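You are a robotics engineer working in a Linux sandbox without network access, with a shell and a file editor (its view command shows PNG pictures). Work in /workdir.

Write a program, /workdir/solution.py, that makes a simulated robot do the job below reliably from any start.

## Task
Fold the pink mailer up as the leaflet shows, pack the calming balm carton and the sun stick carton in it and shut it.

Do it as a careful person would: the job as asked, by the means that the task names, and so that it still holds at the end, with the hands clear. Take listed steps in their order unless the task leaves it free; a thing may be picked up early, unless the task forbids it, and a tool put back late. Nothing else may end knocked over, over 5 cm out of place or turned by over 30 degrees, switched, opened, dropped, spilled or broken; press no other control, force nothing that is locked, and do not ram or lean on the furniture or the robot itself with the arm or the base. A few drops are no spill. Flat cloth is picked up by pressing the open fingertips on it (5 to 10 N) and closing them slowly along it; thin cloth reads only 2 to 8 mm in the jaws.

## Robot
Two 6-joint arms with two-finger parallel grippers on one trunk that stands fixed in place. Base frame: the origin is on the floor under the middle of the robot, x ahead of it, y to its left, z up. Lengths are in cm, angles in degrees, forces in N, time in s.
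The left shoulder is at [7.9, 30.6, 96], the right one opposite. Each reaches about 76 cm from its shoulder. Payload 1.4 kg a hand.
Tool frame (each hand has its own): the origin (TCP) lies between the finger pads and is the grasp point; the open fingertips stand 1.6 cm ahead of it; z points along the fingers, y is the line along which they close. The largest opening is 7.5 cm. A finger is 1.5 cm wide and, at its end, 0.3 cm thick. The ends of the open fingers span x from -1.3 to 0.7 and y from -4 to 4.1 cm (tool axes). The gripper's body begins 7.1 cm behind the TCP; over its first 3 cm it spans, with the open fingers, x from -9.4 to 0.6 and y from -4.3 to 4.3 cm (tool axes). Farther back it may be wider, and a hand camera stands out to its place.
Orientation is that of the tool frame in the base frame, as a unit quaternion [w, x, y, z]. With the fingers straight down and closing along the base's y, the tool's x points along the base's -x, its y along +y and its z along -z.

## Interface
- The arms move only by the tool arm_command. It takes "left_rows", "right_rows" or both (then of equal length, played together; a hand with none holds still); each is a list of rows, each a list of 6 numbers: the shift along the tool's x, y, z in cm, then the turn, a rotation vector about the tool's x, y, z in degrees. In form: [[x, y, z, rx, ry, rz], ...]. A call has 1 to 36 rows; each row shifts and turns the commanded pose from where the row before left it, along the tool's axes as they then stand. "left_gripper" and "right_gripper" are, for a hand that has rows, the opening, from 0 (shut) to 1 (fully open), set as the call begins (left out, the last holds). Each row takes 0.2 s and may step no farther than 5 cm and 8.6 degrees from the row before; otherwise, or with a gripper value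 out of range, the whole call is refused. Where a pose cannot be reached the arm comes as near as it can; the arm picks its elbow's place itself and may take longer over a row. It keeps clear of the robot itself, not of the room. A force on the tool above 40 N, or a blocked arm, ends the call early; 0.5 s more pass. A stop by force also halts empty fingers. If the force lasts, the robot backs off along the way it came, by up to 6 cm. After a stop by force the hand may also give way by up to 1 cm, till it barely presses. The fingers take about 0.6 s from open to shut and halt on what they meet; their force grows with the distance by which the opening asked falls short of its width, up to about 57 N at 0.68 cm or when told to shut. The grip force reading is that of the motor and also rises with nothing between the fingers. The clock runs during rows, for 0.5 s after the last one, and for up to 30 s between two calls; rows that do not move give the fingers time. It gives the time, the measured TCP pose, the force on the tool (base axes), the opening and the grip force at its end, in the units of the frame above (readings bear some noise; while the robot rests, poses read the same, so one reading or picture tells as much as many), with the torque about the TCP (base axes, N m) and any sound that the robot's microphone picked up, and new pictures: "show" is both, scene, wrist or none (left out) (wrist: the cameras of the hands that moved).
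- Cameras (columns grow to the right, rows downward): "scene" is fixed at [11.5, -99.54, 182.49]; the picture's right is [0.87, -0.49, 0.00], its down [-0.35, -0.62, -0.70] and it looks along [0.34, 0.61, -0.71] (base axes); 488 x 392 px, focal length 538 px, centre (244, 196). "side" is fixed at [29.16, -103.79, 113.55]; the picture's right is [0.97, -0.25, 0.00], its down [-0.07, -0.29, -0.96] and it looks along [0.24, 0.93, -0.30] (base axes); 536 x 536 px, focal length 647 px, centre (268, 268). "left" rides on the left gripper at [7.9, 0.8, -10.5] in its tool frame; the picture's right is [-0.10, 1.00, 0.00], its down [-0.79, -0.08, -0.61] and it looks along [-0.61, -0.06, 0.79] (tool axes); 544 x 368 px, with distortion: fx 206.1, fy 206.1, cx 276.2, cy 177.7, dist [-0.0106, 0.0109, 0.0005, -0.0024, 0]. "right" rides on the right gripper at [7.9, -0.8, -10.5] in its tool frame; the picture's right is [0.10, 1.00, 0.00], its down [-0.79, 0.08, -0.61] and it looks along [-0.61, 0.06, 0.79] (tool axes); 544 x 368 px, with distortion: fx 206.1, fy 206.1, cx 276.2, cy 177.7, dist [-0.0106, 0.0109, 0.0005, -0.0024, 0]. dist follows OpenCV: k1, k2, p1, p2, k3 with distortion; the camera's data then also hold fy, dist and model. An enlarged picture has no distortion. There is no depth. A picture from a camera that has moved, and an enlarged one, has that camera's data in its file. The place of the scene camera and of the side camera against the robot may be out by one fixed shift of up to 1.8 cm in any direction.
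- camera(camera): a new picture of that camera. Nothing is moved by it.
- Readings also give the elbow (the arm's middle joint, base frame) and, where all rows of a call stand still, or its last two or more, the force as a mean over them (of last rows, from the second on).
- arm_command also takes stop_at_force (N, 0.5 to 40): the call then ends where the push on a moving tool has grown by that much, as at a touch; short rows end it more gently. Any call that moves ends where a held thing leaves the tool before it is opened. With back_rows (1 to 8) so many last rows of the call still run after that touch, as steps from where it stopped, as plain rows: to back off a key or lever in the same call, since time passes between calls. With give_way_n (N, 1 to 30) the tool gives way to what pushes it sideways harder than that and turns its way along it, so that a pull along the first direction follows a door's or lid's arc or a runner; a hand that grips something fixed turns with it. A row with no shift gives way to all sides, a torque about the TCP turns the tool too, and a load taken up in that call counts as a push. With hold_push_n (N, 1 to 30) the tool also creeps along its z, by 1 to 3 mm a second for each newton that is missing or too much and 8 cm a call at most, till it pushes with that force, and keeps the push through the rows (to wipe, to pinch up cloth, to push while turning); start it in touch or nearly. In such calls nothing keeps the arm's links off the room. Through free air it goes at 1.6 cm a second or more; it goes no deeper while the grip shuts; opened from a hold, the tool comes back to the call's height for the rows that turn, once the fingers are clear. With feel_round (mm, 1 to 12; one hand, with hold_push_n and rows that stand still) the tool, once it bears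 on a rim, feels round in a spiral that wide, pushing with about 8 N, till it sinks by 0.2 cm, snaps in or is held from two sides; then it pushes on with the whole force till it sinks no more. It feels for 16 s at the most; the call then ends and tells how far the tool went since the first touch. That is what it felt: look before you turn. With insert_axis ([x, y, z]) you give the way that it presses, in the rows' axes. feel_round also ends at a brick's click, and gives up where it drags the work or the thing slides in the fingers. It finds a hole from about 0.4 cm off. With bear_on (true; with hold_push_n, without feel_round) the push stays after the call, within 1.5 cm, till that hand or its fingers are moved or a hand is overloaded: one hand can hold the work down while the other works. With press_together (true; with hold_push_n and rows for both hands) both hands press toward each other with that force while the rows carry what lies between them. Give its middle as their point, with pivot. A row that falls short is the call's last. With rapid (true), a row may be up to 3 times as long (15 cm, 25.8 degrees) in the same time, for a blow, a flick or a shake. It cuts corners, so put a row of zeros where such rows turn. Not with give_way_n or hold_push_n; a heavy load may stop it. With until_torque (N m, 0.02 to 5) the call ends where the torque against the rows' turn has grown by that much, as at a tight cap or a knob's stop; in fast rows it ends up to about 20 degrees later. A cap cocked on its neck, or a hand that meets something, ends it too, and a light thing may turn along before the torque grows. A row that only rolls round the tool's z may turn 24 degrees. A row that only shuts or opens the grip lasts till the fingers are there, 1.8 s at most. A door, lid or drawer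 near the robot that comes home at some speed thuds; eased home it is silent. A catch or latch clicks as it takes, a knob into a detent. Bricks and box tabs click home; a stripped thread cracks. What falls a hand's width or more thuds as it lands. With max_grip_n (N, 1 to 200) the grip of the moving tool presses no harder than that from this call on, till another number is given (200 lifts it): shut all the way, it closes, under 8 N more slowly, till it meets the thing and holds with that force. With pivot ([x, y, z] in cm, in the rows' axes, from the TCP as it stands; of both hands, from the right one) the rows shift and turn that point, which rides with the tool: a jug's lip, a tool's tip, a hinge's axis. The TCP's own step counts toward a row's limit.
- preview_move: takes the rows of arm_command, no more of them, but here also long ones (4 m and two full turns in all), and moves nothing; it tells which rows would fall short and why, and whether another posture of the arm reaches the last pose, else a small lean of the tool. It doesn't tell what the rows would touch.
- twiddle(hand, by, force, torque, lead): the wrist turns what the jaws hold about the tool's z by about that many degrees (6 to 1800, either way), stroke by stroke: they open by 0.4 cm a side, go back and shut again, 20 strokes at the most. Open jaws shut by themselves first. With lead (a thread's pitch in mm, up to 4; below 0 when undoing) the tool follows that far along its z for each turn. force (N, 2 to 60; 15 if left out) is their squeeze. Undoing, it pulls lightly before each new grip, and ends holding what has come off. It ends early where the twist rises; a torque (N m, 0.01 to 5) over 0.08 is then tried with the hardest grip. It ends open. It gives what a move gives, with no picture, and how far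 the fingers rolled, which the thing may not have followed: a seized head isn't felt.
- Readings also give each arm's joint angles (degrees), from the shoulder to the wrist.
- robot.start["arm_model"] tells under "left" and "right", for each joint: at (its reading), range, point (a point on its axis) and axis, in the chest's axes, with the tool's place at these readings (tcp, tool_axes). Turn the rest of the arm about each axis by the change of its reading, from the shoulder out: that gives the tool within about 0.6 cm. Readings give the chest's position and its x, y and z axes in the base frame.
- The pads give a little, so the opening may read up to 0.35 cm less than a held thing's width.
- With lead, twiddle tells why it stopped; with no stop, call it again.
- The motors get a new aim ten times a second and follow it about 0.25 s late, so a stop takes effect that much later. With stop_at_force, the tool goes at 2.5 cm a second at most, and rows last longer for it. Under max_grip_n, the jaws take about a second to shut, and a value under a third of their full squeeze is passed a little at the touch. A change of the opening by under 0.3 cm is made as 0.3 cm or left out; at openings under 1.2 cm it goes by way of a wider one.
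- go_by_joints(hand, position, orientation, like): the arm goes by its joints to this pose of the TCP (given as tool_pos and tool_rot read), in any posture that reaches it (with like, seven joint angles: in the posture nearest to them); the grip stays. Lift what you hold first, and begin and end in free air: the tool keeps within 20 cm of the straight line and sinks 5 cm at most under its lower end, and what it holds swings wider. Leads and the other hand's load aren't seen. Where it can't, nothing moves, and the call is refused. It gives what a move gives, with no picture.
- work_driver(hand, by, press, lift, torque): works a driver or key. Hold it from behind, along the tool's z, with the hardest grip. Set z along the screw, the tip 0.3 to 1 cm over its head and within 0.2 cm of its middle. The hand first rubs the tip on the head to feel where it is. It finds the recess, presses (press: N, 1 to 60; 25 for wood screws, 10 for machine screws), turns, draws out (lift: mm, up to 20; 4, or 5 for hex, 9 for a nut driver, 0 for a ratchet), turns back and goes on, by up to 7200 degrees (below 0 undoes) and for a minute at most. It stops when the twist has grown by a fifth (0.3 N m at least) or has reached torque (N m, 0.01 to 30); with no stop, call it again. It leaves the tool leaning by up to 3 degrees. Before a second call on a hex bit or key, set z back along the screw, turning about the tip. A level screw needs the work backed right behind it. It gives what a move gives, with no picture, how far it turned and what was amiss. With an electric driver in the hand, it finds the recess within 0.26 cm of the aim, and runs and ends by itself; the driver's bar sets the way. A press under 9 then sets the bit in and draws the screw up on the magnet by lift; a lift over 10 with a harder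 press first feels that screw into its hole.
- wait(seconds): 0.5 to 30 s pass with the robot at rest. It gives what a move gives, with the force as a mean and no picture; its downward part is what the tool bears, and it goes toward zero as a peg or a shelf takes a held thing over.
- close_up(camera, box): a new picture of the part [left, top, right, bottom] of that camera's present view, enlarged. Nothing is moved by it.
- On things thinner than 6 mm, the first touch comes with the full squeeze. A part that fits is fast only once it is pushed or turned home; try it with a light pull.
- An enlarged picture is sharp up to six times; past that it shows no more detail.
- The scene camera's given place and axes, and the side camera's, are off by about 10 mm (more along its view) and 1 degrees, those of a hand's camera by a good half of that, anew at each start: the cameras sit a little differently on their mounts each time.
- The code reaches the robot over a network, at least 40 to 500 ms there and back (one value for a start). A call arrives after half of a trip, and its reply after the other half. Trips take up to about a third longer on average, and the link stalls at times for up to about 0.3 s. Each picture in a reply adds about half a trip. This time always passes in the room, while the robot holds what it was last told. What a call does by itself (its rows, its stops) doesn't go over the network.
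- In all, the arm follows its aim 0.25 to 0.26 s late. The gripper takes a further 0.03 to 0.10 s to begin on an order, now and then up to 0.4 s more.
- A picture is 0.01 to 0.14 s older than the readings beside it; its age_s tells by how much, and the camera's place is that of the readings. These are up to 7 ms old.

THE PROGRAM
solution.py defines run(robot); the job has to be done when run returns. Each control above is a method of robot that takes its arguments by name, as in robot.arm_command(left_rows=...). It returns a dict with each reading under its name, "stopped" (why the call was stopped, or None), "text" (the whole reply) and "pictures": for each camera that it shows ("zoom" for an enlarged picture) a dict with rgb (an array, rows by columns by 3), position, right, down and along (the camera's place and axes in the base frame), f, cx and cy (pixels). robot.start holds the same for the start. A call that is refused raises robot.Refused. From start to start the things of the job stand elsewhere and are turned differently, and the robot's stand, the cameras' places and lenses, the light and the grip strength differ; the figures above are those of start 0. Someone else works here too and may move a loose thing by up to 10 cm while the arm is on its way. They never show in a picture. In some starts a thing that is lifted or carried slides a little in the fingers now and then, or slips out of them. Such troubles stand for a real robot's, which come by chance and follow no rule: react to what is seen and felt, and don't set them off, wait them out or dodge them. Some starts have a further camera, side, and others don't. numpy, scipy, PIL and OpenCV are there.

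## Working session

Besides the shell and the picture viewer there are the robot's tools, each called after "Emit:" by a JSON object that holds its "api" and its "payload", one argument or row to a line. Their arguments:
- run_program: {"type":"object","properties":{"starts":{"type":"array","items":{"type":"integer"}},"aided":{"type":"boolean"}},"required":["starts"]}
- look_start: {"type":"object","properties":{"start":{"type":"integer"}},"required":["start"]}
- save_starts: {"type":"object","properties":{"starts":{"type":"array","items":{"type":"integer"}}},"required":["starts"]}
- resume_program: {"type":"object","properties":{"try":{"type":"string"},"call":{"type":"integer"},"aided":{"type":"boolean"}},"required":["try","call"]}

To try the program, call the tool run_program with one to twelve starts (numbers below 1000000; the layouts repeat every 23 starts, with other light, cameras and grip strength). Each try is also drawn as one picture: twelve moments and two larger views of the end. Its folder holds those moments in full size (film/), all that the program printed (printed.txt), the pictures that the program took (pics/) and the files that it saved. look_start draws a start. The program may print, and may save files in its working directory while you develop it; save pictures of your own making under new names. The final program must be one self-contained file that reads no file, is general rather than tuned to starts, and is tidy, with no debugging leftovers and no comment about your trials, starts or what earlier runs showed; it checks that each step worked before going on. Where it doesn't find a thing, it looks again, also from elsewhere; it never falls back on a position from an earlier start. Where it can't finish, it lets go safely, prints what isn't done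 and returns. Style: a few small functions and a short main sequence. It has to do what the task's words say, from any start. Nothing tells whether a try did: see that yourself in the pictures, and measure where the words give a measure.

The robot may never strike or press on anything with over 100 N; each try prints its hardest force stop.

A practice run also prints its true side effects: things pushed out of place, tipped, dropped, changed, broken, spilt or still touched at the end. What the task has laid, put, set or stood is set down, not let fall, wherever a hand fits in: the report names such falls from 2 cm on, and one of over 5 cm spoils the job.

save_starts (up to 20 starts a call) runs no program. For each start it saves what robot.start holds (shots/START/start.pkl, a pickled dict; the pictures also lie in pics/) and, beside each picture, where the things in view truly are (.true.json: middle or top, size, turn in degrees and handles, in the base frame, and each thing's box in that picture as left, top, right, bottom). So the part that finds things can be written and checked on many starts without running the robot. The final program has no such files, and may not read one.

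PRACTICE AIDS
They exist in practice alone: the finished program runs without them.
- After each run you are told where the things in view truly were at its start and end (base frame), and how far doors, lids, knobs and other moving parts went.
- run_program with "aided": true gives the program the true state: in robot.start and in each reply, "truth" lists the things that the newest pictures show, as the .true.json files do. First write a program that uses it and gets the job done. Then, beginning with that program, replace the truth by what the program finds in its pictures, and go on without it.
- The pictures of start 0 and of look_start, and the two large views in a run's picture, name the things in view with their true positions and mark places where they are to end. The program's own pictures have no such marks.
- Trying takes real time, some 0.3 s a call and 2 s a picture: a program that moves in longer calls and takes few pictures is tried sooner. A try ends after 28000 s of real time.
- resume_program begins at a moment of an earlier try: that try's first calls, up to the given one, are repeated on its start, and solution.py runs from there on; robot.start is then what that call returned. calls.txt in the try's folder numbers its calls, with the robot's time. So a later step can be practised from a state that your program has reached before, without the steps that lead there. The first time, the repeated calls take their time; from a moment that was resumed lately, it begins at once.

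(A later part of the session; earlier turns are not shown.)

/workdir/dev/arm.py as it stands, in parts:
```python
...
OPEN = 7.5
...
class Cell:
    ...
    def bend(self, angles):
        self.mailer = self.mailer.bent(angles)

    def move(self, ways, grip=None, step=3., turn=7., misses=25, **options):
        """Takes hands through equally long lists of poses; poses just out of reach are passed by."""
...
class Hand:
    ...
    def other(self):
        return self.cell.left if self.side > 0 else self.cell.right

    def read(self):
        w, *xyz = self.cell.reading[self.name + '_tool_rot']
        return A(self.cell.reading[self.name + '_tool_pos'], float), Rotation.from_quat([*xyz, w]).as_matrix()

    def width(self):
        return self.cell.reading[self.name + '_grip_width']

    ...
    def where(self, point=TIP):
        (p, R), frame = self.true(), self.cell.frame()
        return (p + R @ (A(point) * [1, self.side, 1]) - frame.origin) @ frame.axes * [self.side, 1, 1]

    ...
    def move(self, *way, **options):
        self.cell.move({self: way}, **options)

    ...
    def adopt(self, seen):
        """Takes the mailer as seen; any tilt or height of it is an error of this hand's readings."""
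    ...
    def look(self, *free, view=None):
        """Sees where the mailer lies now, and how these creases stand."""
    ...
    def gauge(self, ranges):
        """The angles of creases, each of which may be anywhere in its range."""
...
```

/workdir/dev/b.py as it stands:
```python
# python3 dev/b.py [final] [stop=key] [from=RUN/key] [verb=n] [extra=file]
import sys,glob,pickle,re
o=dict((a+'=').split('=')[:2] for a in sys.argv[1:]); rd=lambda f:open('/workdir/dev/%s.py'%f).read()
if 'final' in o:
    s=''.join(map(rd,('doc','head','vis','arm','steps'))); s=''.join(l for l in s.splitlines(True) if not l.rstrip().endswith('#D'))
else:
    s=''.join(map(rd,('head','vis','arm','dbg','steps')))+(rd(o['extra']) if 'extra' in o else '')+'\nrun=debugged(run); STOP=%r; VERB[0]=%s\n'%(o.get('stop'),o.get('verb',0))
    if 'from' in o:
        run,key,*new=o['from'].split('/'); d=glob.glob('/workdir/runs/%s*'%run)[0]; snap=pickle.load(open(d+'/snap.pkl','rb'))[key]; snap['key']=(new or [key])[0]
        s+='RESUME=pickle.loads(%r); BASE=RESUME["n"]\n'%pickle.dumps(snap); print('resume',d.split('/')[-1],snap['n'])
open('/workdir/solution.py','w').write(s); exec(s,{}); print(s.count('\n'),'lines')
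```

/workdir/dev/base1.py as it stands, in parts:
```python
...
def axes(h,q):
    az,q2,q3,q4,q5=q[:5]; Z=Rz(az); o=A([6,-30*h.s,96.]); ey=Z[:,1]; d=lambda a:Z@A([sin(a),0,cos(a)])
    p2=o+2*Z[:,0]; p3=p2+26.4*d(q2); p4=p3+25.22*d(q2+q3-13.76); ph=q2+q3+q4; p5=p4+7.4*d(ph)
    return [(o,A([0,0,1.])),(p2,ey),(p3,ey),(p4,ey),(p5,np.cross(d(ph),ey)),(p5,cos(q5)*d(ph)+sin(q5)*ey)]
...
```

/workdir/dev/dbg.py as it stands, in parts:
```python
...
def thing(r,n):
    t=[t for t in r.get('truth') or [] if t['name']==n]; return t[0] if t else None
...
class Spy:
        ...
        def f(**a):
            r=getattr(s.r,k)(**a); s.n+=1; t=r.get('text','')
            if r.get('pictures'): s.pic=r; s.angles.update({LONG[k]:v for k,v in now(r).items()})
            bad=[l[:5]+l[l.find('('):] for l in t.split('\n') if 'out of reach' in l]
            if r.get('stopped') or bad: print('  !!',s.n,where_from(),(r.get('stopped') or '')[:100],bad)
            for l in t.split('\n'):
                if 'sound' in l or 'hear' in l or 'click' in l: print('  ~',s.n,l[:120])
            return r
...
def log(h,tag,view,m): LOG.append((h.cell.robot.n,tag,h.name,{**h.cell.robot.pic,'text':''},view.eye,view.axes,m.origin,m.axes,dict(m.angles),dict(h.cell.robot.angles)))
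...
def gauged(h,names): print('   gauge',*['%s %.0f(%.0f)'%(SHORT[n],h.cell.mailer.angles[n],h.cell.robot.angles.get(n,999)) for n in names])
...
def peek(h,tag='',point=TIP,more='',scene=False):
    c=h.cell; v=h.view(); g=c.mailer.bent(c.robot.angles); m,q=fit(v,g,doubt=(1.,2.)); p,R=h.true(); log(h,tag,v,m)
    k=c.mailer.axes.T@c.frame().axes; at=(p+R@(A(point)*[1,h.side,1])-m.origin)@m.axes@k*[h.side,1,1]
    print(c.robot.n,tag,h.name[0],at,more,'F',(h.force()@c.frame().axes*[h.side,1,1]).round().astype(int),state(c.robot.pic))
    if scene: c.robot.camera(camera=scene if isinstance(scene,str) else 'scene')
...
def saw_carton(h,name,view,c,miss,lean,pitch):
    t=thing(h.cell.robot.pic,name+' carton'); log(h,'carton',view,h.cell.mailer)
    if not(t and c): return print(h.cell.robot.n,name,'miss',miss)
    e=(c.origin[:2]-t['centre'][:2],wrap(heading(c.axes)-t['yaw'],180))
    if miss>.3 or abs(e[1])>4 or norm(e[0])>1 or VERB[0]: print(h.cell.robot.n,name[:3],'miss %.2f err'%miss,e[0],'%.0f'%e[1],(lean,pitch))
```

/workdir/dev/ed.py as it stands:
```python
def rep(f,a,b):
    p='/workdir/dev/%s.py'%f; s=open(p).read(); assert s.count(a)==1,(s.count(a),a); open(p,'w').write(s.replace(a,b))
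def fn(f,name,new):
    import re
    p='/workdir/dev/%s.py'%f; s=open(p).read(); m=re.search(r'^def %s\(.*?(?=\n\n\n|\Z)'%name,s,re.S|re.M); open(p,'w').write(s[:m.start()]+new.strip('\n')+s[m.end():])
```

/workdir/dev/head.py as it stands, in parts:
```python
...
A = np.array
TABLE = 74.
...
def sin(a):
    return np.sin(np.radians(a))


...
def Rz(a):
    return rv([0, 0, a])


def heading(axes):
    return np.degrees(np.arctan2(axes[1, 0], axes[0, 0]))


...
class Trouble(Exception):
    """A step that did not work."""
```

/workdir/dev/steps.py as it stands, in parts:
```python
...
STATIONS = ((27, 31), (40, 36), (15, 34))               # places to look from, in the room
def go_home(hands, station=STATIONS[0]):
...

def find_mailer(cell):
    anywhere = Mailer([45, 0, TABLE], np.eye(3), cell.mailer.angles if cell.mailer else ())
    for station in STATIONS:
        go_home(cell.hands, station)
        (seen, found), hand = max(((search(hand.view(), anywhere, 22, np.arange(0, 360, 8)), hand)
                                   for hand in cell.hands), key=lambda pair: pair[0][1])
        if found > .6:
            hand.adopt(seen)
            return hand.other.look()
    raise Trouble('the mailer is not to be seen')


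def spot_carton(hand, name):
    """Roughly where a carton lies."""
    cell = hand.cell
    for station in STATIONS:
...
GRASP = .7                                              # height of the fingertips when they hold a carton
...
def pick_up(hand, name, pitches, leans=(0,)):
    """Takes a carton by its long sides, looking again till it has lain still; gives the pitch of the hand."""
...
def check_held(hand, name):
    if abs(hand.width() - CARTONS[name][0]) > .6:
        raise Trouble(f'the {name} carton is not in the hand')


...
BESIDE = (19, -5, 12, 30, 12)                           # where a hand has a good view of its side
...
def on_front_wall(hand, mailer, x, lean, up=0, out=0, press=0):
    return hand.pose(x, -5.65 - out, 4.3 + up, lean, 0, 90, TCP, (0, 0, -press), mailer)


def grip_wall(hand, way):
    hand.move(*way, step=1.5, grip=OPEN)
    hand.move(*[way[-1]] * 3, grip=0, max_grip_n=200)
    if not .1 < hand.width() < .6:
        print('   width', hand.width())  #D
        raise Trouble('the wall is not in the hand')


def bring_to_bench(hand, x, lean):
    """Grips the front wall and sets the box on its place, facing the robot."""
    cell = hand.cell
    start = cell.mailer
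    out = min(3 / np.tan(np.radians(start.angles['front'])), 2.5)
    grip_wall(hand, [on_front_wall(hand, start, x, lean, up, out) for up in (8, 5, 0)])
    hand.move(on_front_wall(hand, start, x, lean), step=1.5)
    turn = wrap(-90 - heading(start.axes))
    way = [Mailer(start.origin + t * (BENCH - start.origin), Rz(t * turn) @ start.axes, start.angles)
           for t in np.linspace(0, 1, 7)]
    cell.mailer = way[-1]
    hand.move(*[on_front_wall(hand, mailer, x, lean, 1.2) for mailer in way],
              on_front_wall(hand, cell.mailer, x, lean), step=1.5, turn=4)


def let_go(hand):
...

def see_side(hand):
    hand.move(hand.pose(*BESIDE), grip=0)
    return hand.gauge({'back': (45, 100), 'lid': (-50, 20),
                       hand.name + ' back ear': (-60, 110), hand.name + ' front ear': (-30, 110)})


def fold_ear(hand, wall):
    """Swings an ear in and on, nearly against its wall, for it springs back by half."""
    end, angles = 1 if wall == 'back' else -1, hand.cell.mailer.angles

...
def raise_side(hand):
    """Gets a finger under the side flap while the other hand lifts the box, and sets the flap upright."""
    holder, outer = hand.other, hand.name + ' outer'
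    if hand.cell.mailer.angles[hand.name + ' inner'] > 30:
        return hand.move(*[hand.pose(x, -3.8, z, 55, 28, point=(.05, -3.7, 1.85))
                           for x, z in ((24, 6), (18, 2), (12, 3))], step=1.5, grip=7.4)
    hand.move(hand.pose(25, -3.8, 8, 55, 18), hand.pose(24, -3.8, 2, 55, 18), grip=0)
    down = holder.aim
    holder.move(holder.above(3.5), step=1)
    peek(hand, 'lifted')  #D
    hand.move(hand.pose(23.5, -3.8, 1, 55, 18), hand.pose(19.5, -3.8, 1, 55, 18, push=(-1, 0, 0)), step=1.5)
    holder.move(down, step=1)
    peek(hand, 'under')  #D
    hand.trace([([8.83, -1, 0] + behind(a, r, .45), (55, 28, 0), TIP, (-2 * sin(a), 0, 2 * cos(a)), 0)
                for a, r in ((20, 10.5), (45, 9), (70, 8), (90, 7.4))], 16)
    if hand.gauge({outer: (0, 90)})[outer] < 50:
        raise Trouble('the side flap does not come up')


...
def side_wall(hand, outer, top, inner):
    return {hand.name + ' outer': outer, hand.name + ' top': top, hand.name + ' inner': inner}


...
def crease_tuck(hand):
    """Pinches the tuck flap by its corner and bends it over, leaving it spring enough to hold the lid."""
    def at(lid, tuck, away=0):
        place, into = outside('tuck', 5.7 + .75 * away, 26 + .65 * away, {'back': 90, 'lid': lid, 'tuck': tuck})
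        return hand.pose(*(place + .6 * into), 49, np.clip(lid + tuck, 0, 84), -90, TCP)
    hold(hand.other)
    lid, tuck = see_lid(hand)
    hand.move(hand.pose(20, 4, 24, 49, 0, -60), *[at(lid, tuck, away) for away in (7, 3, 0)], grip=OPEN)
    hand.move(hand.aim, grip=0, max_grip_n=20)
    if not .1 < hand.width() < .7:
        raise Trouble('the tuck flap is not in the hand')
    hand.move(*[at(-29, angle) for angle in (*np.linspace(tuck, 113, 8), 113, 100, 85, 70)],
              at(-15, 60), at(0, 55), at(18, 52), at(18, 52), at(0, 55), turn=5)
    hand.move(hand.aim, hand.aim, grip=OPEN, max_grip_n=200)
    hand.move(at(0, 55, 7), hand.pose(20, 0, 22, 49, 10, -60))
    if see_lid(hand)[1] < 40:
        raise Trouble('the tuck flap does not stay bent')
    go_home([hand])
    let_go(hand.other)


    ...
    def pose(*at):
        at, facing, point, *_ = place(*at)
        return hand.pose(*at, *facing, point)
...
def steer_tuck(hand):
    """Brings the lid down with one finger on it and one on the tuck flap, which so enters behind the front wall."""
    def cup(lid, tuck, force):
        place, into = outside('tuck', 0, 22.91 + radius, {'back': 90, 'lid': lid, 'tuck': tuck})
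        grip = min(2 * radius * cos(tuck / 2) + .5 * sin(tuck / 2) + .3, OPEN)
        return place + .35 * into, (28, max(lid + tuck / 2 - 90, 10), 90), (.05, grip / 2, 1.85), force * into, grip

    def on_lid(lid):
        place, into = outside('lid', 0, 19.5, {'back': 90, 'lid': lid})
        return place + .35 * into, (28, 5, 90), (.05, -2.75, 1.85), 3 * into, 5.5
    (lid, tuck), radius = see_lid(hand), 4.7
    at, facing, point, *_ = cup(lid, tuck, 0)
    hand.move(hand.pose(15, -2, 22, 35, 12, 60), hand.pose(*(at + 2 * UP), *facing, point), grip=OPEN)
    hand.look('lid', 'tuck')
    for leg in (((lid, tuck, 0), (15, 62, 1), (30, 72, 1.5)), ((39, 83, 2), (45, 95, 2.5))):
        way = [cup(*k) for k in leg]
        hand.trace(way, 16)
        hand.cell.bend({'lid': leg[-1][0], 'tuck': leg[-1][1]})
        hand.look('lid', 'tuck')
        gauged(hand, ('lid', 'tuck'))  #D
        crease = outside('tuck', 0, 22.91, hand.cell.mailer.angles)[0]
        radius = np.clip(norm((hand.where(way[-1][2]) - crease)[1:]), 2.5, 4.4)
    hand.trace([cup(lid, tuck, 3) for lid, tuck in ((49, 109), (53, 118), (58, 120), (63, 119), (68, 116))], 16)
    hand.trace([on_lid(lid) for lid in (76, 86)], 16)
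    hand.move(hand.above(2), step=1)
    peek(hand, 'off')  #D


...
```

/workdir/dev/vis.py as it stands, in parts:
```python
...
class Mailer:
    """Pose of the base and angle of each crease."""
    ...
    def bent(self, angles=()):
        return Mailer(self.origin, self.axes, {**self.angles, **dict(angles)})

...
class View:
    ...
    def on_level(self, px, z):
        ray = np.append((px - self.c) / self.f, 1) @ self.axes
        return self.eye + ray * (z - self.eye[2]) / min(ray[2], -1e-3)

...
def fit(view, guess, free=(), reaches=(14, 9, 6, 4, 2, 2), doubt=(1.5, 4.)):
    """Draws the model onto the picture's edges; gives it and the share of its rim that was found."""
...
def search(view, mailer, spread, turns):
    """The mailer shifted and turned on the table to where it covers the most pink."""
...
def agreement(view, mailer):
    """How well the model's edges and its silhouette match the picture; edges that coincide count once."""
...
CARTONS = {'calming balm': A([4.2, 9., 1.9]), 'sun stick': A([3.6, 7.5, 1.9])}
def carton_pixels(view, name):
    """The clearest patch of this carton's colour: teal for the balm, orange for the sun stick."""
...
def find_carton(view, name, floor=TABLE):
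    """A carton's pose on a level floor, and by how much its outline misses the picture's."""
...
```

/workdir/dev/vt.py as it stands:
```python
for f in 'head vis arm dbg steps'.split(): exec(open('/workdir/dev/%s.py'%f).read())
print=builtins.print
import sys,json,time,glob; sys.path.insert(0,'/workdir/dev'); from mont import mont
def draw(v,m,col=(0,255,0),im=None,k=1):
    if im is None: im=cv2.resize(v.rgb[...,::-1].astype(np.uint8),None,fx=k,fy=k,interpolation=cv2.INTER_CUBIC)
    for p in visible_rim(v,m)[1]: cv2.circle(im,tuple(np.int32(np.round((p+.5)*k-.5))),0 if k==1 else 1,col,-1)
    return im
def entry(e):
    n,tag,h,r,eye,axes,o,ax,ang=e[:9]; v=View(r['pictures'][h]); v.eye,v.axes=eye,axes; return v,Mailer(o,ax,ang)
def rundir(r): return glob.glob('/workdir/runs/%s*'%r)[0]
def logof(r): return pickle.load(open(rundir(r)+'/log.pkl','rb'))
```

```bash
cd /workdir && cat > /tmp/e.py <<'E'
exec(open('/workdir/dev/ed.py').read())
rep('steps',"""    if hand.gauge({outer: (0, 90)})[outer] < 50:
        raise Trouble('the side flap does not come up')
""","""    hand.cell.bend({outer: 75, hand.name + ' top': 10})
    if hand.gauge({outer: (0, 90), hand.name + ' top': (0, 110)})[outer] < 50:
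        raise Trouble('the side flap does not come up')
""")
E
python3 /tmp/e.py; cat > dev/t.py <<'E'
exec(open('/workdir/dev/vt.py').read())
for r in sorted(glob.glob('/workdir/runs/07[37]_*')):
    L=pickle.load(open(r+'/log.pkl','rb'))
    for i,e in enumerate(L):
        if e[1]!='raise_side': continue
        prev=[p for p in L[:i] if p[1] in('see_side','hold')][-1]
        v,m=entry(e); h=e[2]; O,W=h+' outer',h+' top'
        g=Mailer([*prev[6][:2],TABLE],Rz(heading(prev[7])),{**prev[8],O:78,W:6,h+' inner':0})
        seen=fit(v,g,doubt=(1.,2.))[0]
        for name,(lo,hi) in 2*[(O,(0,90)),(W,(0,110))]:
            seen=max((seen.bent({name:a}) for a in np.arange(lo,hi+1,3.)),key=lambda m:agreement(v,m))
        m,q=fit(v,g.bent(seen.angles),(O,W),doubt=(1.,2.))
        t=thing(e[3],'pink mailer')
        print(r[-11:],e[0],'O %.0f(%.0f) W %.0f(%.0f) I(%.0f) q%.2f'%(m.angles[O],e[9][O],m.angles[W],e[9][W],e[9][h+' inner'],q),m.origin-t['centre'])
E
python3 dev/t.py
```

```text
073_start23 269 O 76(73) W -2(4) I(3) q0.72 [-0.   0.3  0.6]
073_start23 477 O 76(77) W 7(3) I(2) q0.84 [-0.4 -0.1  0.6]
073_start30 203 O 82(76) W 2(5) I(4) q0.73 [-0.  0.  0.]
073_start35 264 O 80(76) W 5(5) I(4) q0.78 [ 0.2 -0.2 -0.3]
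073_start35 385 O 80(80) W 8(4) I(3) q0.88 [-0.1 -0.6 -0.1]
073_start40 232 O 82(77) W 4(5) I(4) q0.83 [ 0.3  0.4 -0.4]
073_start40 512 O 82(78) W 4(4) I(3) q0.85 [-0.3 -0.1  0.2]
073_start42 226 O 83(73) W 5(4) I(3) q0.58 [ 0.3 -0.6  0.4]
073_start42 313 O 86(79) W 2(5) I(4) q0.80 [ 0.2  0.4 -0.3]
077_start24 211 O 77(76) W 5(4) I(3) q0.82 [0.3 0.7 0.2]
077_start24 292 O 82(81) W 6(4) I(3) q0.90 [ 1.1 -0.9  0.3]
077_start25 212 O 76(75) W 7(4) I(3) q0.78 [-0.4  0.5  0.2]
077_start25 314 O 13(14) W 120(106) I(12) q0.75 [-0.4 -0.1  0.4]
077_start26 197 O 77(78) W 9(4) I(3) q0.81 [0.2 0.5 0.2]
077_start26 281 O 81(80) W 7(4) I(3) q0.72 [ 0.5 -0.1  0. ]
077_start28 234 O 82(79) W 7(4) I(4) q0.76 [ 0.4  0.4 -0.3]
077_start29 236 O 90(75) W 2(17) I(2) q0.21 [ 1.2 -0.7  0.6]
077_start31 229 O 77(76) W 5(5) I(4) q0.70 [0.  0.3 0.1]
077_start31 335 O 82(81) W 5(4) I(3) q0.92 [ 0.2 -0.5 -0.1]
```

```bash
cd /workdir && cat > /tmp/e.py <<'E'
exec(open('/workdir/dev/ed.py').read())
rep('steps',"""    hand.cell.bend({outer: 75, hand.name + ' top': 10})
    if hand.gauge({outer: (0, 90), hand.name + ' top': (0, 110)})[outer] < 50:
""","""    hand.cell.bend(side_wall(hand, 78, 6, 3))
    if hand.gauge({outer: (0, 90), hand.name + ' top': (0, 110)})[outer] < 50:
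""")
fn('steps','see_side','''
def see_side(hand):
    ranges = {'back': (45, 100), 'lid': (-50, 20),
              hand.name + ' back ear': (-60, 110), hand.name + ' front ear': (-30, 110)}
    if hand.cell.mailer.angles[hand.name + ' outer']:
        ranges = {hand.name + ' outer': (0, 50), hand.name + ' top': (0, 70), **ranges}
    hand.move(hand.pose(*BESIDE), grip=0)
    return hand.gauge(ranges)
''')
fn('steps','find_mailer','''
def find_mailer(cell):
    """Looks for the mailer near where it last was, and then all over the table."""
    areas = [(Mailer([45, 0, TABLE], np.eye(3), cell.mailer.angles if cell.mailer else ()), 22, np.arange(0, 360, 8))]
    if cell.mailer:
        areas.insert(0, (cell.mailer, 12, np.arange(-32, 33, 8)))
    for area, station in itertools.product(areas, STATIONS):
        go_home(cell.hands, station)
        (seen, found), hand = max(((search(hand.view(), *area), hand) for hand in cell.hands),
                                  key=lambda pair: pair[0][1])
        if found > .6:
            hand.adopt(seen)
            return hand.other.look()
    raise Trouble('the mailer is not to be seen')
''')
fn('steps','grip_wall','''
def check_card(hand):
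    if not .1 < hand.width() < .7:
        print('   width', hand.width())  #D
        raise Trouble('the card is not in the hand')


def grip_wall(hand, way):
    hand.move(*way, step=1.5, grip=OPEN)
    hand.move(*[way[-1]] * 3, grip=0, max_grip_n=200)
    check_card(hand)
''')
rep('steps',"""              on_front_wall(hand, cell.mailer, x, lean), step=1.5, turn=4)
""","""              on_front_wall(hand, cell.mailer, x, lean), step=1.5, turn=4)
    check_card(hand)
""")
rep('steps',"""    if not .1 < hand.width() < .7:
        raise Trouble('the tuck flap is not in the hand')
""","""    check_card(hand)
""")
rep('steps',"""    if not .1 < hand.width() < .7:
        raise Trouble('the wing is not in the hand')
""","""    check_card(hand)
""")
fn('steps','pack','''
def put_in(hand, name):
    """Sets a carton down in the hand's own half of the box."""
    cell = hand.cell
    pitch = pick_up(hand, name, (25, 20, 30, 15))
    place = A([5 - CARTONS[name][0] / 2, 0, 0])

    def at(z, offset=0):
        return hand.pose(*(place - offset + [0, -.4 * sin(pitch), z]), 0, pitch)
    hand.move(at(3, A([-19, 2, 0])), at(9.5, A([-15, 2, 0])), at(9.5), step=2)
    check_held(hand, name)
    view = hand.view()
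    carton, miss = find_carton(view, name, TABLE + hand.where()[2] - GRASP)
    saw_carton(hand, name, view, carton, miss, 0, pitch)  #D
    offset = np.zeros(3)
    if miss < .5:                                       # it may have slid along the fingers
        offset[1] = .6 * ((carton.origin - cell.mailer.origin) @ cell.mailer.axes[:, 1] - hand.where()[1] - .4 * sin(pitch))
    print('   in hand', offset, miss, hand.width())  #D
    hand.look('lid', view=view)
    hand.move(at(9.5, offset), at(GRASP + .4, offset), step=1, stop_at_force=14)
    peek(hand, 'set')  #D
    check_held(hand, name)
    hand.move(hand.aim, hand.aim, grip=hand.width() + 1.1, max_grip_n=200)
    hand.move(at(11, offset), step=2)


def is_packed(hand, name):
    hand.move(hand.pose(3, -1, 12, 0, 22), grip=OPEN)
    view = hand.view()
    hand.look('lid', view=view)
    go_home([hand])
    pixels, mailer = carton_pixels(view, name), hand.cell.mailer
    if pixels is None:
        return False
    x, y, _ = (view.on_level(pixels.mean(0), TABLE + 2.2) - mailer.origin) @ mailer.axes
    print('   packed at', A([x, y]), len(pixels))  #D
    return abs(x) < 7.5 and abs(y) < 5.5


def pack(hand, name):
    if not is_packed(hand, name):
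        put_in(hand, name)
        if not is_packed(hand, name):
            raise Trouble(f'the {name} carton is not in the mailer')
''')
rep('steps',"""        hand.cell.bend({'lid': leg[-1][0], 'tuck': leg[-1][1]})
        hand.look('lid', 'tuck')
        gauged(hand, ('lid', 'tuck'))  #D
""","""        lid, tuck, _ = leg[-1]
        hand.cell.bend({'lid': lid, 'tuck': tuck})
        hand.gauge({'lid': (lid - 18, lid + 9), 'tuck': (tuck - 24, tuck + 12)})
""")
E
python3 /tmp/e.py && python3 dev/b.py
```

```text
1404 lines
```

Emit:
{"api": "run_program", "payload": {
  "starts": [33,34,36,37,38,39],
  "aided": true
}}

```text
start 33: the program ran to its end; ended at 979 s after 621 calls; force stops 1, the hardest at 41 N; side effects: none; picture: runs/086_start33/film.png
truly, at the start (base frame, cm): pink mailer middle [48.5, -1.3, 74.1], turned -46.0 degrees; calming balm carton middle [49.6, 35.8, 74.9], turned -91.0 degrees; pink mailer inside top [48.8, -1.0, 74.3], turned -46.0 degrees; sun stick carton middle [47.9, -31.0, 74.9], turned 12.0 degrees; pink mailer left inner wall middle [35.5, 12.4, 74.1], turned to 0.0 degrees (shut 90.0, open 0.0); pink mailer left wall top middle [37.9, 9.9, 74.1], turned to 0.0 degrees (shut 90.0, open 0.0); pink mailer left outer wall middle [40.3, 7.4, 74.1], turned to -0.0 degrees (shut 90.0, open 0.0); pink mailer left back ear middle [47.2, 12.7, 74.1], turned to 0.0 degrees (shut 90.0, open 0.0); pink mailer left front ear middle [34.7, 0.7, 74.1], turned to -0.0 degrees (shut 90.0, open 0.0); pink mailer front wall middle [42.2, -7.3, 74.1], turned to 0.0 degrees (shut 90.0, open 0.0); pink mailer left lid wing middle [54.3, 18.0, 74.1], turned to 0.0 degrees (shut 90.0, open 0.0); pink mailer back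 wall middle [54.9, 4.8, 74.1], turned to -0.0 degrees (shut 90.0, open 0.0); pink mailer right front ear middle [49.8, -15.2, 74.1], turned to -0.0 degrees (shut 90.0, open 0.0); pink mailer lid middle [61.2, 10.7, 74.1], turned to -0.0 degrees (shut 90.0, open 0.0); pink mailer right outer wall middle [56.8, -10.0, 74.1], turned to -0.0 degrees (shut 90.0, open 0.0); pink mailer right wall top middle [59.2, -12.5, 74.1], turned to 0.0 degrees (shut 90.0, open 0.0)
truly, at the end (base frame, cm): pink mailer middle [33.2, -2.4, 74.1], turned -86.0 degrees; calming balm carton middle [33.6, 1.1, 75.2], turned -83.0 degrees; pink mailer inside top [33.6, -2.3, 74.3], turned -86.0 degrees; sun stick carton middle [34.3, -6.2, 75.2], turned -83.0 degrees; pink mailer right wall top middle [33.8, -10.9, 80.5], turned to 88.5 degrees (shut 90.0, open 0.0); pink mailer right outer wall middle [33.9, -11.2, 77.3], turned to 89.6 degrees (shut 90.0, open 0.0); pink mailer right front ear middle [30.7, -11.1, 77.2], turned to 89.5 degrees (shut 90.0, open 0.0); pink mailer right inner wall middle [33.8, -10.5, 77.4], turned to 90.8 degrees (shut 90.0, open 0.0); pink mailer right lid wing middle [33.9, -9.8, 77.9], turned to 95.0 degrees (shut 90.0, open 0.0); pink mailer right back ear middle [36.9, -10.6, 77.1], turned to 89.5 degrees (shut 90.0, open 0.0); pink mailer left wall top middle [32.6, 6.1, 80.4], turned to 93.1 degrees (shut 90.0, open 0.0); pink mailer left outer wall middle [32.6, 6.5, 77.3], turned to 89.6 degrees (shut 90.0, open 0.0); pink mailer left front ear middle [29.5, 5.9, 77.2], turned to 89.5 degrees (shut 90.0, open 0.0); pink mailer left inner wall middle [32.7, 5.7, 77.3], turned to 86.3 degrees (shut 90.0, open 0.0); pink mailer left back ear middle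 [35.7, 6.3, 77.1], turned to 89.5 degrees (shut 90.0, open 0.0); pink mailer left lid wing middle [32.8, 5.1, 77.9], turned to 95.0 degrees (shut 90.0, open 0.0)
truly, parts that move: pink mailer left inner wall turns from 90 (shut) to 0 (open) degrees: 0 at the start, 0 to 110.8 on the way, 86.3 at the end; pink mailer left wall top turns from 90 (shut) to 0 (open) degrees: 0 at the start, -0.1 to 99.4 on the way, 93.1 at the end; pink mailer left outer wall turns from 90 (shut) to 0 (open) degrees: -0 at the start, -0 to 90.5 on the way, 89.6 at the end; pink mailer left back ear turns from 90 (shut) to 0 (open) degrees: 0 at the start, -76.4 to 161.1 on the way, 89.5 at the end; pink mailer left front ear turns from 90 (shut) to 0 (open) degrees: -0 at the start, -0 to 167 on the way, 89.5 at the end; pink mailer front wall turns from 90 (shut) to 0 (open) degrees: 0 at the start, 0 to 132.5 on the way, 89.4 at the end; pink mailer left lid wing turns from 90 (shut) to 0 (open) degrees: 0 at the start, 0 to 172 on the way, 95 at the end; pink mailer back wall turns from 90 (shut) to 0 (open) degrees: -0 at the start, -0 to 160.4 on the way, 91 at the end
shut_lid@529:the mailer is not to be seen
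shut_lid@561:the mailer is not to be seen
621  t=978 lG=95 rG=95 lFE=90 rFE=90 lBE=90 rBE=90 lO=90 lW=93 lI=86 rO=90 rW=88 rI=91 
The mailer is packed and shut.

start 34: the program ran to its end; ended at 577 s after 411 calls; force stops 0; side effects: none; picture: runs/086_start34/film.png
truly, at the start (base frame, cm): pink mailer middle [45.9, -5.5, 74.1], turned -165.0 degrees; calming balm carton middle [54.1, 27.4, 74.9], turned -15.0 degrees; pink mailer inside top [46.0, -5.9, 74.3], turned -165.0 degrees; sun stick carton middle [30.7, -30.5, 74.9], turned 38.0 degrees; pink mailer right back ear middle [37.5, -16.7, 74.1], turned to 0.0 degrees (shut 90.0, open 0.0); pink mailer right lid wing middle [40.8, -25.0, 74.1], turned to 0.0 degrees (shut 90.0, open 0.0); pink mailer right outer wall middle [34.3, -8.6, 74.1], turned to -0.0 degrees (shut 90.0, open 0.0); pink mailer right wall top middle [30.9, -9.5, 74.1], turned to 0.0 degrees (shut 90.0, open 0.0); pink mailer right inner wall middle [27.6, -10.4, 74.1], turned to 0.0 degrees (shut 90.0, open 0.0); pink mailer back wall middle [48.2, -14.0, 74.1], turned to -0.0 degrees (shut 90.0, open 0.0); pink mailer lid middle [50.5, -22.3, 74.1], turned to -0.0 degrees (shut 90.0, open 0.0); pink mailer right front ear middle [33.0, 0.0, 74.1], turned to -0.0 degrees (shut 90.0, open 0.0); pink mailer tuck flap middle [52.6, -30.3, 74.1], turned to -0.0 degrees (shut 90.0, open 0.0); pink mailer front wall middle [43.6, 3.0, 74.1], turned to 0.0 degrees (shut 90.0, open 0.0); pink mailer left back ear middle [58.8, -11.0, 74.1], turned to 0.0 degrees (shut 90.0, open 0.0); pink mailer left lid wing middle [60.1, -19.7, 74.1], turned to 0.0 degrees (shut 90.0, open 0.0)
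truly, at the end (base frame, cm): pink mailer middle [42.0, -1.8, 74.1], turned -93.0 degrees; calming balm carton middle [42.0, 1.0, 75.2], turned -94.0 degrees; pink mailer inside top [42.4, -1.8, 74.3], turned -93.0 degrees; sun stick carton middle [44.2, -46.5, 74.9], turned 92.0 degrees; pink mailer lid middle [50.4, -2.2, 85.2], turned to -30.6 degrees (shut 90.0, open 0.0); pink mailer right wall top middle [41.5, -10.3, 80.4], turned to 93.2 degrees (shut 90.0, open 0.0); pink mailer right lid wing middle [49.8, -12.2, 85.2], turned to 0.1 degrees (shut 90.0, open 0.0); pink mailer right inner wall middle [41.6, -9.9, 77.3], turned to 86.1 degrees (shut 90.0, open 0.0); pink mailer right outer wall middle [41.5, -10.6, 77.3], turned to 89.6 degrees (shut 90.0, open 0.0); pink mailer back wall middle [47.6, -2.1, 77.3], turned to 90.5 degrees (shut 90.0, open 0.0); pink mailer right back ear middle [44.7, -10.4, 77.1], turned to 89.5 degrees (shut 90.0, open 0.0); pink mailer front wall middle [36.4, -1.5, 77.3], turned to 90.9 degrees (shut 90.0, open 0.0); pink mailer right front ear middle [38.5, -10.1, 77.1], turned to 89.5 degrees (shut 90.0, open 0.0); pink mailer tuck flap middle [53.6, -2.4, 92.7], turned to 20.1 degrees (shut 90.0, open 0.0); pink mailer left wall top middle [42.5, 6.7, 80.4], turned to 91.3 degrees (shut 90.0, open 0.0); pink mailer left inner wall middle [42.5, 6.4, 77.3], turned to 88.1 degrees (shut 90.0, open 0.0)
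truly, parts that move: pink mailer right back ear turns from 90 (shut) to 0 (open) degrees: 0 at the start, -77.8 to 171.5 on the way, 89.5 at the end; pink mailer right lid wing turns from 90 (shut) to 0 (open) degrees: 0 at the start, 0 to 0.1 on the way, 0.1 at the end; pink mailer right outer wall turns from 90 (shut) to 0 (open) degrees: -0 at the start, -0 to 90.4 on the way, 89.6 at the end; pink mailer right wall top turns from 90 (shut) to 0 (open) degrees: 0 at the start, 0 to 94.6 on the way, 93.2 at the end; pink mailer right inner wall turns from 90 (shut) to 0 (open) degrees: 0 at the start, -0.1 to 116.2 on the way, 86.1 at the end; pink mailer back wall turns from 90 (shut) to 0 (open) degrees: -0 at the start, -0 to 160.9 on the way, 90.5 at the end; pink mailer lid turns from 90 (shut) to 0 (open) degrees: -0 at the start, -58.5 to 7.2 on the way, -30.6 at the end; pink mailer right front ear turns from 90 (shut) to 0 (open) degrees: -0 at the start, -0 to 168.5 on the way, 89.5 at the end
park@42:a pose is out of reach
pack@393:the mailer is not to be seen
pack@408:the mailer is not to be seen
  FAILED [('pack', 1195), ('is_packed', 1184), ('look', 549)]
411  t=576 F=91 B=90 L=-31 T=20 rFE=90 rBE=90 lW=91 lI=88 rO=90 rW=93 rI=86

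start 36: the program ran to its end; ended at 913 s after 569 calls; force stops 0; side effects: none; picture: runs/086_start36/film.png
truly, at the start (base frame, cm): pink mailer middle [38.0, -6.7, 74.1], turned -104.0 degrees; calming balm carton middle [44.3, 21.7, 74.9], turned 158.0 degrees; pink mailer inside top [38.4, -6.8, 74.3], turned -104.0 degrees; sun stick carton middle [53.9, -29.7, 74.9], turned 46.0 degrees; pink mailer left front ear middle [32.2, 6.0, 74.1], turned to -0.0 degrees (shut 90.0, open 0.0); pink mailer front wall middle [29.5, -4.7, 74.1], turned to 0.0 degrees (shut 90.0, open 0.0); pink mailer left outer wall middle [40.8, 5.0, 74.1], turned to -0.0 degrees (shut 90.0, open 0.0); pink mailer left wall top middle [41.6, 8.3, 74.1], turned to 0.0 degrees (shut 90.0, open 0.0); pink mailer left inner wall middle [42.4, 11.7, 74.1], turned to 0.0 degrees (shut 90.0, open 0.0); pink mailer right front ear middle [27.0, -15.4, 74.1], turned to -0.0 degrees (shut 90.0, open 0.0); pink mailer left back ear middle [49.0, 2.0, 74.1], turned to 0.0 degrees (shut 90.0, open 0.0); pink mailer back wall middle [46.6, -8.8, 74.1], turned to -0.0 degrees (shut 90.0, open 0.0); pink mailer right outer wall middle [35.2, -18.4, 74.1], turned to -0.0 degrees (shut 90.0, open 0.0); pink mailer right wall top middle [34.4, -21.8, 74.1], turned to 0.0 degrees (shut 90.0, open 0.0); pink mailer right inner wall middle [33.6, -25.1, 74.1], turned to 0.0 degrees (shut 90.0, open 0.0); pink mailer right back ear middle [43.9, -19.4, 74.1], turned to 0.0 degrees (shut 90.0, open 0.0)
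truly, at the end (base frame, cm): pink mailer middle [40.2, -0.4, 74.1], turned -94.0 degrees; calming balm carton middle [41.3, 2.4, 75.2], turned 86.0 degrees; pink mailer inside top [40.5, -0.4, 74.3], turned -94.0 degrees; sun stick carton middle [40.1, -3.7, 75.2], turned 85.0 degrees; pink mailer right wall top middle [39.6, -8.9, 80.4], turned to 92.4 degrees (shut 90.0, open 0.0); pink mailer left wall top middle [40.7, 8.1, 80.4], turned to 93.2 degrees (shut 90.0, open 0.0); pink mailer right front ear middle [36.4, -8.6, 77.2], turned to 89.5 degrees (shut 90.0, open 0.0); pink mailer left front ear middle [37.6, 8.3, 77.2], turned to 89.5 degrees (shut 90.0, open 0.0); pink mailer right outer wall middle [39.5, -9.2, 77.3], turned to 89.6 degrees (shut 90.0, open 0.0); pink mailer left outer wall middle [40.8, 8.5, 77.3], turned to 89.6 degrees (shut 90.0, open 0.0); pink mailer right inner wall middle [39.6, -8.5, 77.3], turned to 86.9 degrees (shut 90.0, open 0.0); pink mailer right lid wing middle [39.7, -7.8, 77.9], turned to 95.3 degrees (shut 90.0, open 0.0); pink mailer left inner wall middle [40.7, 7.7, 77.3], turned to 86.1 degrees (shut 90.0, open 0.0); pink mailer left lid wing middle [40.8, 7.1, 77.9], turned to 95.2 degrees (shut 90.0, open 0.0); pink mailer right back ear middle [42.6, -9.1, 77.1], turned to 89.5 degrees (shut 90.0, open 0.0); pink mailer left back ear middle [43.8, 7.9, 77.1], turned to 89.5 degrees (shut 90.0, open 0.0)
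truly, parts that move: pink mailer left front ear turns from 90 (shut) to 0 (open) degrees: -0 at the start, -0 to 167.9 on the way, 89.5 at the end; pink mailer front wall turns from 90 (shut) to 0 (open) degrees: 0 at the start, 0 to 131.4 on the way, 89.3 at the end; pink mailer left outer wall turns from 90 (shut) to 0 (open) degrees: -0 at the start, -0.3 to 90.4 on the way, 89.6 at the end; pink mailer left wall top turns from 90 (shut) to 0 (open) degrees: 0 at the start, 0 to 99.3 on the way, 93.2 at the end; pink mailer left inner wall turns from 90 (shut) to 0 (open) degrees: 0 at the start, 0 to 115.8 on the way, 86.1 at the end; pink mailer right front ear turns from 90 (shut) to 0 (open) degrees: -0 at the start, -0 to 167 on the way, 89.5 at the end; pink mailer left back ear turns from 90 (shut) to 0 (open) degrees: 0 at the start, -77.3 to 161.8 on the way, 89.5 at the end; pink mailer back wall turns from 90 (shut) to 0 (open) degrees: -0 at the start, -0 to 160.7 on the way, 91.1 at the end
park@42:a pose is out of reach
567  t=912 lG=95 rG=95 lFE=90 rFE=90 lBE=90 rBE=90 lO=90 lW=93 lI=86 rO=90 rW=92 rI=87 
The mailer is packed and shut.

start 37: the program ran to its end; ended at 402 s after 281 calls; force stops 0; side effects: none; picture: runs/086_start37/film.png
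truly, at the start (base frame, cm): pink mailer middle [47.9, 2.0, 74.1], turned 27.0 degrees; calming balm carton middle [47.5, 35.8, 74.9], turned -109.0 degrees; pink mailer inside top [47.7, 2.4, 74.3], turned 27.0 degrees; sun stick carton middle [40.5, -36.7, 74.9], turned -160.0 degrees; pink mailer tuck flap middle [36.3, 24.9, 74.1], turned to -0.0 degrees (shut 90.0, open 0.0); pink mailer lid middle [40.0, 17.6, 74.1], turned to -0.0 degrees (shut 90.0, open 0.0); pink mailer right lid wing middle [48.9, 22.1, 74.1], turned to 0.0 degrees (shut 90.0, open 0.0); pink mailer left lid wing middle [31.0, 13.1, 74.1], turned to 0.0 degrees (shut 90.0, open 0.0)
truly, at the end (base frame, cm): pink mailer middle [40.1, -5.6, 74.1], turned 6.0 degrees; calming balm carton middle [44.2, 46.5, 74.9], turned -89.0 degrees; pink mailer inside top [40.0, -5.2, 74.3], turned 6.0 degrees; sun stick carton middle [44.3, -46.8, 74.9], turned -87.0 degrees; pink mailer front wall middle [40.8, -12.5, 77.0], turned to 66.1 degrees (shut 90.0, open 0.0); pink mailer lid middle [39.5, -0.7, 85.9], turned to -5.8 degrees (shut 90.0, open 0.0); pink mailer back wall middle [39.5, -0.3, 77.3], turned to 95.8 degrees (shut 90.0, open 0.0); pink mailer left front ear middle [29.9, -13.7, 76.9], turned to 0.0 degrees (shut 90.0, open 0.0); pink mailer left lid wing middle [29.6, -1.3, 85.9], turned to -10.1 degrees (shut 90.0, open 0.0); pink mailer tuck flap middle [39.3, 1.8, 92.8], turned to -60.3 degrees (shut 90.0, open 0.0); pink mailer right lid wing middle [49.4, 0.8, 86.0], turned to -10.1 degrees (shut 90.0, open 0.0); pink mailer right front ear middle [51.8, -11.3, 76.9], turned to -0.1 degrees (shut 90.0, open 0.0); pink mailer left outer wall middle [28.2, -6.9, 74.2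], turned to 0.0 degrees (shut 90.0, open 0.0); pink mailer left back ear middle [29.1, 0.2, 77.3], turned to -43.0 degrees (shut 90.0, open 0.0); pink mailer right outer wall middle [52.0, -4.3, 74.2], turned to 0.0 degrees (shut 90.0, open 0.0); pink mailer right back ear middle [49.6, 2.5, 77.3], turned to -43.0 degrees (shut 90.0, open 0.0)
truly, parts that move: pink mailer tuck flap turns from 90 (shut) to 0 (open) degrees: -0 at the start, -103.3 to 62.9 on the way, -60.3 at the end; pink mailer lid turns from 90 (shut) to 0 (open) degrees: -0 at the start, -57.4 to 144.7 on the way, -5.8 at the end; pink mailer right lid wing turns from 90 (shut) to 0 (open) degrees: 0 at the start, -22.7 to 0.1 on the way, -10.1 at the end; pink mailer left lid wing turns from 90 (shut) to 0 (open) degrees: 0 at the start, -22.7 to 0.1 on the way, -10.1 at the end; pink mailer left inner wall turns from 90 (shut) to 0 (open) degrees: 0 at the start, 0 to 0 on the way, -0 at the end; pink mailer left front ear turns from 90 (shut) to 0 (open) degrees: -0 at the start, -0 to -0 on the way, 0 at the end; pink mailer left wall top turns from 90 (shut) to 0 (open) degrees: -0 at the start, -0 to -0 on the way, -0 at the end; pink mailer left back ear turns from 90 (shut) to 0 (open) degrees: 0 at the start, -75.4 to 0 on the way, -43 at the end
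crease_back@174:the mailer is not to be seen
crease_back@203:the mailer is not to be seen
face_robot@278:the mailer is not to be seen
  FAILED [('face_robot', 978), ('look', 549)]
281  t=400 F=66 B=96 L=-6 T=-60 lG=-10 rG=-10 lBE=-43 rBE=-43

start 38: the program ran to its end; ended at 954 s after 541 calls; force stops 1, the hardest at 52 N; side effects: none; picture: runs/086_start38/film.png
truly, at the start (base frame, cm): pink mailer middle [35.7, 7.8, 74.1], turned -95.0 degrees; calming balm carton middle [44.4, 42.8, 74.9], turned -148.0 degrees; pink mailer inside top [36.1, 7.8, 74.3], turned -95.0 degrees; sun stick carton middle [66.2, -12.6, 74.9], turned 64.0 degrees; pink mailer left inner wall middle [37.3, 26.7, 74.1], turned to 0.0 degrees (shut 90.0, open 0.0); pink mailer left wall top middle [37.0, 23.3, 74.1], turned to 0.0 degrees (shut 90.0, open 0.0); pink mailer left front ear middle [28.0, 19.5, 74.1], turned to -0.0 degrees (shut 90.0, open 0.0); pink mailer left outer wall middle [36.7, 19.8, 74.1], turned to -0.0 degrees (shut 90.0, open 0.0); pink mailer left back ear middle [45.2, 18.1, 74.1], turned to 0.0 degrees (shut 90.0, open 0.0); pink mailer front wall middle [27.0, 8.5, 74.1], turned to 0.0 degrees (shut 90.0, open 0.0); pink mailer back wall middle [44.5, 7.1, 74.1], turned to -0.0 degrees (shut 90.0, open 0.0); pink mailer left lid wing middle [53.9, 16.4, 74.1], turned to 0.0 degrees (shut 90.0, open 0.0); pink mailer right inner wall middle [34.1, -11.0, 74.1], turned to 0.0 degrees (shut 90.0, open 0.0); pink mailer lid middle [53.1, 6.4, 74.1], turned to -0.0 degrees (shut 90.0, open 0.0); pink mailer right front ear middle [26.2, -2.4, 74.1], turned to -0.0 degrees (shut 90.0, open 0.0); pink mailer right wall top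 middle [34.4, -7.6, 74.1], turned to 0.0 degrees (shut 90.0, open 0.0)
truly, at the end (base frame, cm): pink mailer middle [39.7, -1.1, 74.1], turned -90.0 degrees; calming balm carton middle [40.6, 1.6, 75.2], turned 91.0 degrees; pink mailer inside top [40.1, -1.1, 74.3], turned -90.0 degrees; sun stick carton middle [40.4, -4.3, 75.2], turned 91.0 degrees; pink mailer right wall top middle [39.8, -9.6, 80.5], turned to 88.9 degrees (shut 90.0, open 0.0); pink mailer right front ear middle [36.6, -9.6, 77.2], turned to 89.5 degrees (shut 90.0, open 0.0); pink mailer left wall top middle [39.6, 7.4, 80.4], turned to 93.3 degrees (shut 90.0, open 0.0); pink mailer right outer wall middle [39.8, -10.0, 77.3], turned to 89.6 degrees (shut 90.0, open 0.0); pink mailer right inner wall middle [39.7, -9.2, 77.4], turned to 90.4 degrees (shut 90.0, open 0.0); pink mailer right lid wing middle [39.8, -8.6, 77.9], turned to 94.3 degrees (shut 90.0, open 0.0); pink mailer left front ear middle [36.5, 7.4, 77.2], turned to 89.5 degrees (shut 90.0, open 0.0); pink mailer left outer wall middle [39.6, 7.8, 77.3], turned to 89.6 degrees (shut 90.0, open 0.0); pink mailer right back ear middle [42.8, -9.6, 77.1], turned to 89.5 degrees (shut 90.0, open 0.0); pink mailer left inner wall middle [39.6, 7.0, 77.3], turned to 86.1 degrees (shut 90.0, open 0.0); pink mailer left lid wing middle [39.8, 6.5, 77.9], turned to 93.3 degrees (shut 90.0, open 0.0); pink mailer left back ear middle [42.7, 7.4, 77.1], turned to 89.5 degrees (shut 90.0, open 0.0)
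truly, parts that move: pink mailer left inner wall turns from 90 (shut) to 0 (open) degrees: 0 at the start, 0 to 111.7 on the way, 86.1 at the end; pink mailer left wall top turns from 90 (shut) to 0 (open) degrees: 0 at the start, 0 to 99.4 on the way, 93.3 at the end; pink mailer left front ear turns from 90 (shut) to 0 (open) degrees: -0 at the start, -0 to 168.7 on the way, 89.5 at the end; pink mailer left outer wall turns from 90 (shut) to 0 (open) degrees: -0 at the start, -0 to 90.5 on the way, 89.6 at the end; pink mailer left back ear turns from 90 (shut) to 0 (open) degrees: 0 at the start, -78.9 to 160.9 on the way, 89.5 at the end; pink mailer front wall turns from 90 (shut) to 0 (open) degrees: 0 at the start, 0 to 132.7 on the way, 89.3 at the end; pink mailer back wall turns from 90 (shut) to 0 (open) degrees: -0 at the start, -0 to 161.5 on the way, 91.1 at the end; pink mailer left lid wing turns from 90 (shut) to 0 (open) degrees: 0 at the start, -7.5 to 172 on the way, 93.3 at the end
541  t=953 lG=93 rG=94 lFE=90 rFE=90 lBE=90 rBE=90 lO=90 lW=93 lI=86 rO=90 rW=89 rI=90 
The mailer is packed and shut.

start 39: the program ran to its end; ended at 975 s after 618 calls; force stops 1, the hardest at 45 N; side effects: none; picture: runs/086_start39/film.png
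truly, at the start (base frame, cm): pink mailer middle [42.3, 0.9, 74.1], turned -85.0 degrees; calming balm carton middle [46.6, 33.6, 74.9], turned -32.0 degrees; pink mailer inside top [42.7, 1.0, 74.3], turned -85.0 degrees; sun stick carton middle [61.8, -38.6, 74.9], turned 4.0 degrees; pink mailer left front ear middle [32.7, 11.2, 74.1], turned to -0.0 degrees (shut 90.0, open 0.0); pink mailer front wall middle [33.5, 0.2, 74.1], turned to 0.0 degrees (shut 90.0, open 0.0); pink mailer left outer wall middle [41.3, 12.9, 74.1], turned to -0.0 degrees (shut 90.0, open 0.0); pink mailer left wall top middle [41.0, 16.4, 74.1], turned to 0.0 degrees (shut 90.0, open 0.0); pink mailer left inner wall middle [40.7, 19.8, 74.1], turned to 0.0 degrees (shut 90.0, open 0.0); pink mailer left back ear middle [50.0, 12.6, 74.1], turned to 0.0 degrees (shut 90.0, open 0.0); pink mailer right front ear middle [34.6, -10.8, 74.1], turned to -0.0 degrees (shut 90.0, open 0.0); pink mailer back wall middle [51.1, 1.7, 74.1], turned to -0.0 degrees (shut 90.0, open 0.0); pink mailer right outer wall middle [43.3, -11.0, 74.1], turned to -0.0 degrees (shut 90.0, open 0.0); pink mailer right wall top middle [43.6, -14.5, 74.1], turned to 0.0 degrees (shut 90.0, open 0.0); pink mailer left lid wing middle [58.9, 12.4, 74.1], turned to 0.0 degrees (shut 90.0, open 0.0); pink mailer right back ear middle [51.8, -9.3, 74.1], turned to 0.0 degrees (shut 90.0, open 0.0)
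truly, at the end (base frame, cm): pink mailer middle [41.0, -0.7, 74.1], turned -88.0 degrees; calming balm carton middle [40.0, 2.1, 75.2], turned -89.0 degrees; pink mailer inside top [41.4, -0.7, 74.3], turned -88.0 degrees; sun stick carton middle [41.6, -3.7, 75.2], turned -87.0 degrees; pink mailer tuck flap middle [45.4, -0.5, 93.5], turned to 44.0 degrees (shut 90.0, open 0.0); pink mailer right lid wing middle [44.9, -8.0, 86.1], turned to 95.2 degrees (shut 90.0, open 0.0); pink mailer lid middle [47.0, -0.5, 85.9], turned to -2.5 degrees (shut 90.0, open 0.0); pink mailer left lid wing middle [44.4, 6.9, 86.1], turned to 95.7 degrees (shut 90.0, open 0.0); pink mailer right wall top middle [41.2, -9.2, 80.4], turned to 90.6 degrees (shut 90.0, open 0.0); pink mailer front wall middle [35.3, -0.8, 77.3], turned to 90.0 degrees (shut 90.0, open 0.0); pink mailer left wall top middle [40.7, 7.8, 80.4], turned to 92.9 degrees (shut 90.0, open 0.0); pink mailer right front ear middle [38.1, -9.3, 77.2], turned to 89.5 degrees (shut 90.0, open 0.0); pink mailer right inner wall middle [41.2, -8.8, 77.3], turned to 88.8 degrees (shut 90.0, open 0.0); pink mailer right outer wall middle [41.2, -9.5, 77.3], turned to 89.6 degrees (shut 90.0, open 0.0); pink mailer left front ear middle [37.6, 7.7, 77.2], turned to 89.5 degrees (shut 90.0, open 0.0); pink mailer left inner wall middle [40.7, 7.5, 77.3], turned to 86.4 degrees (shut 90.0, open 0.0)
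truly, parts that move: pink mailer left front ear turns from 90 (shut) to 0 (open) degrees: -0 at the start, -0 to 169.2 on the way, 89.5 at the end; pink mailer front wall turns from 90 (shut) to 0 (open) degrees: 0 at the start, 0 to 127.1 on the way, 90 at the end; pink mailer left outer wall turns from 90 (shut) to 0 (open) degrees: -0 at the start, -0 to 90.5 on the way, 89.6 at the end; pink mailer left wall top turns from 90 (shut) to 0 (open) degrees: 0 at the start, 0 to 99.2 on the way, 92.9 at the end; pink mailer left inner wall turns from 90 (shut) to 0 (open) degrees: 0 at the start, 0 to 111 on the way, 86.4 at the end; pink mailer left back ear turns from 90 (shut) to 0 (open) degrees: 0 at the start, -69.1 to 166.7 on the way, 89.5 at the end; pink mailer right front ear turns from 90 (shut) to 0 (open) degrees: -0 at the start, -0 to 154.9 on the way, 89.5 at the end; pink mailer back wall turns from 90 (shut) to 0 (open) degrees: -0 at the start, -0 to 158.2 on the way, 89.4 at the end
fold_wings@540:the mailer is not to be seen
fold_wings@555:the mailer is not to be seen
fold_wings@615:the mailer is not to be seen
  FAILED [('fold_wings', 1282), ('see_wings', 1212), ('gauge', 559), ('look', 549)]
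618  t=974 F=90 L=-2 T=44 lG=96 rG=95 lFE=90 rFE=90 lW=93 lI=86 rO=90 rW=91 rI=89
```

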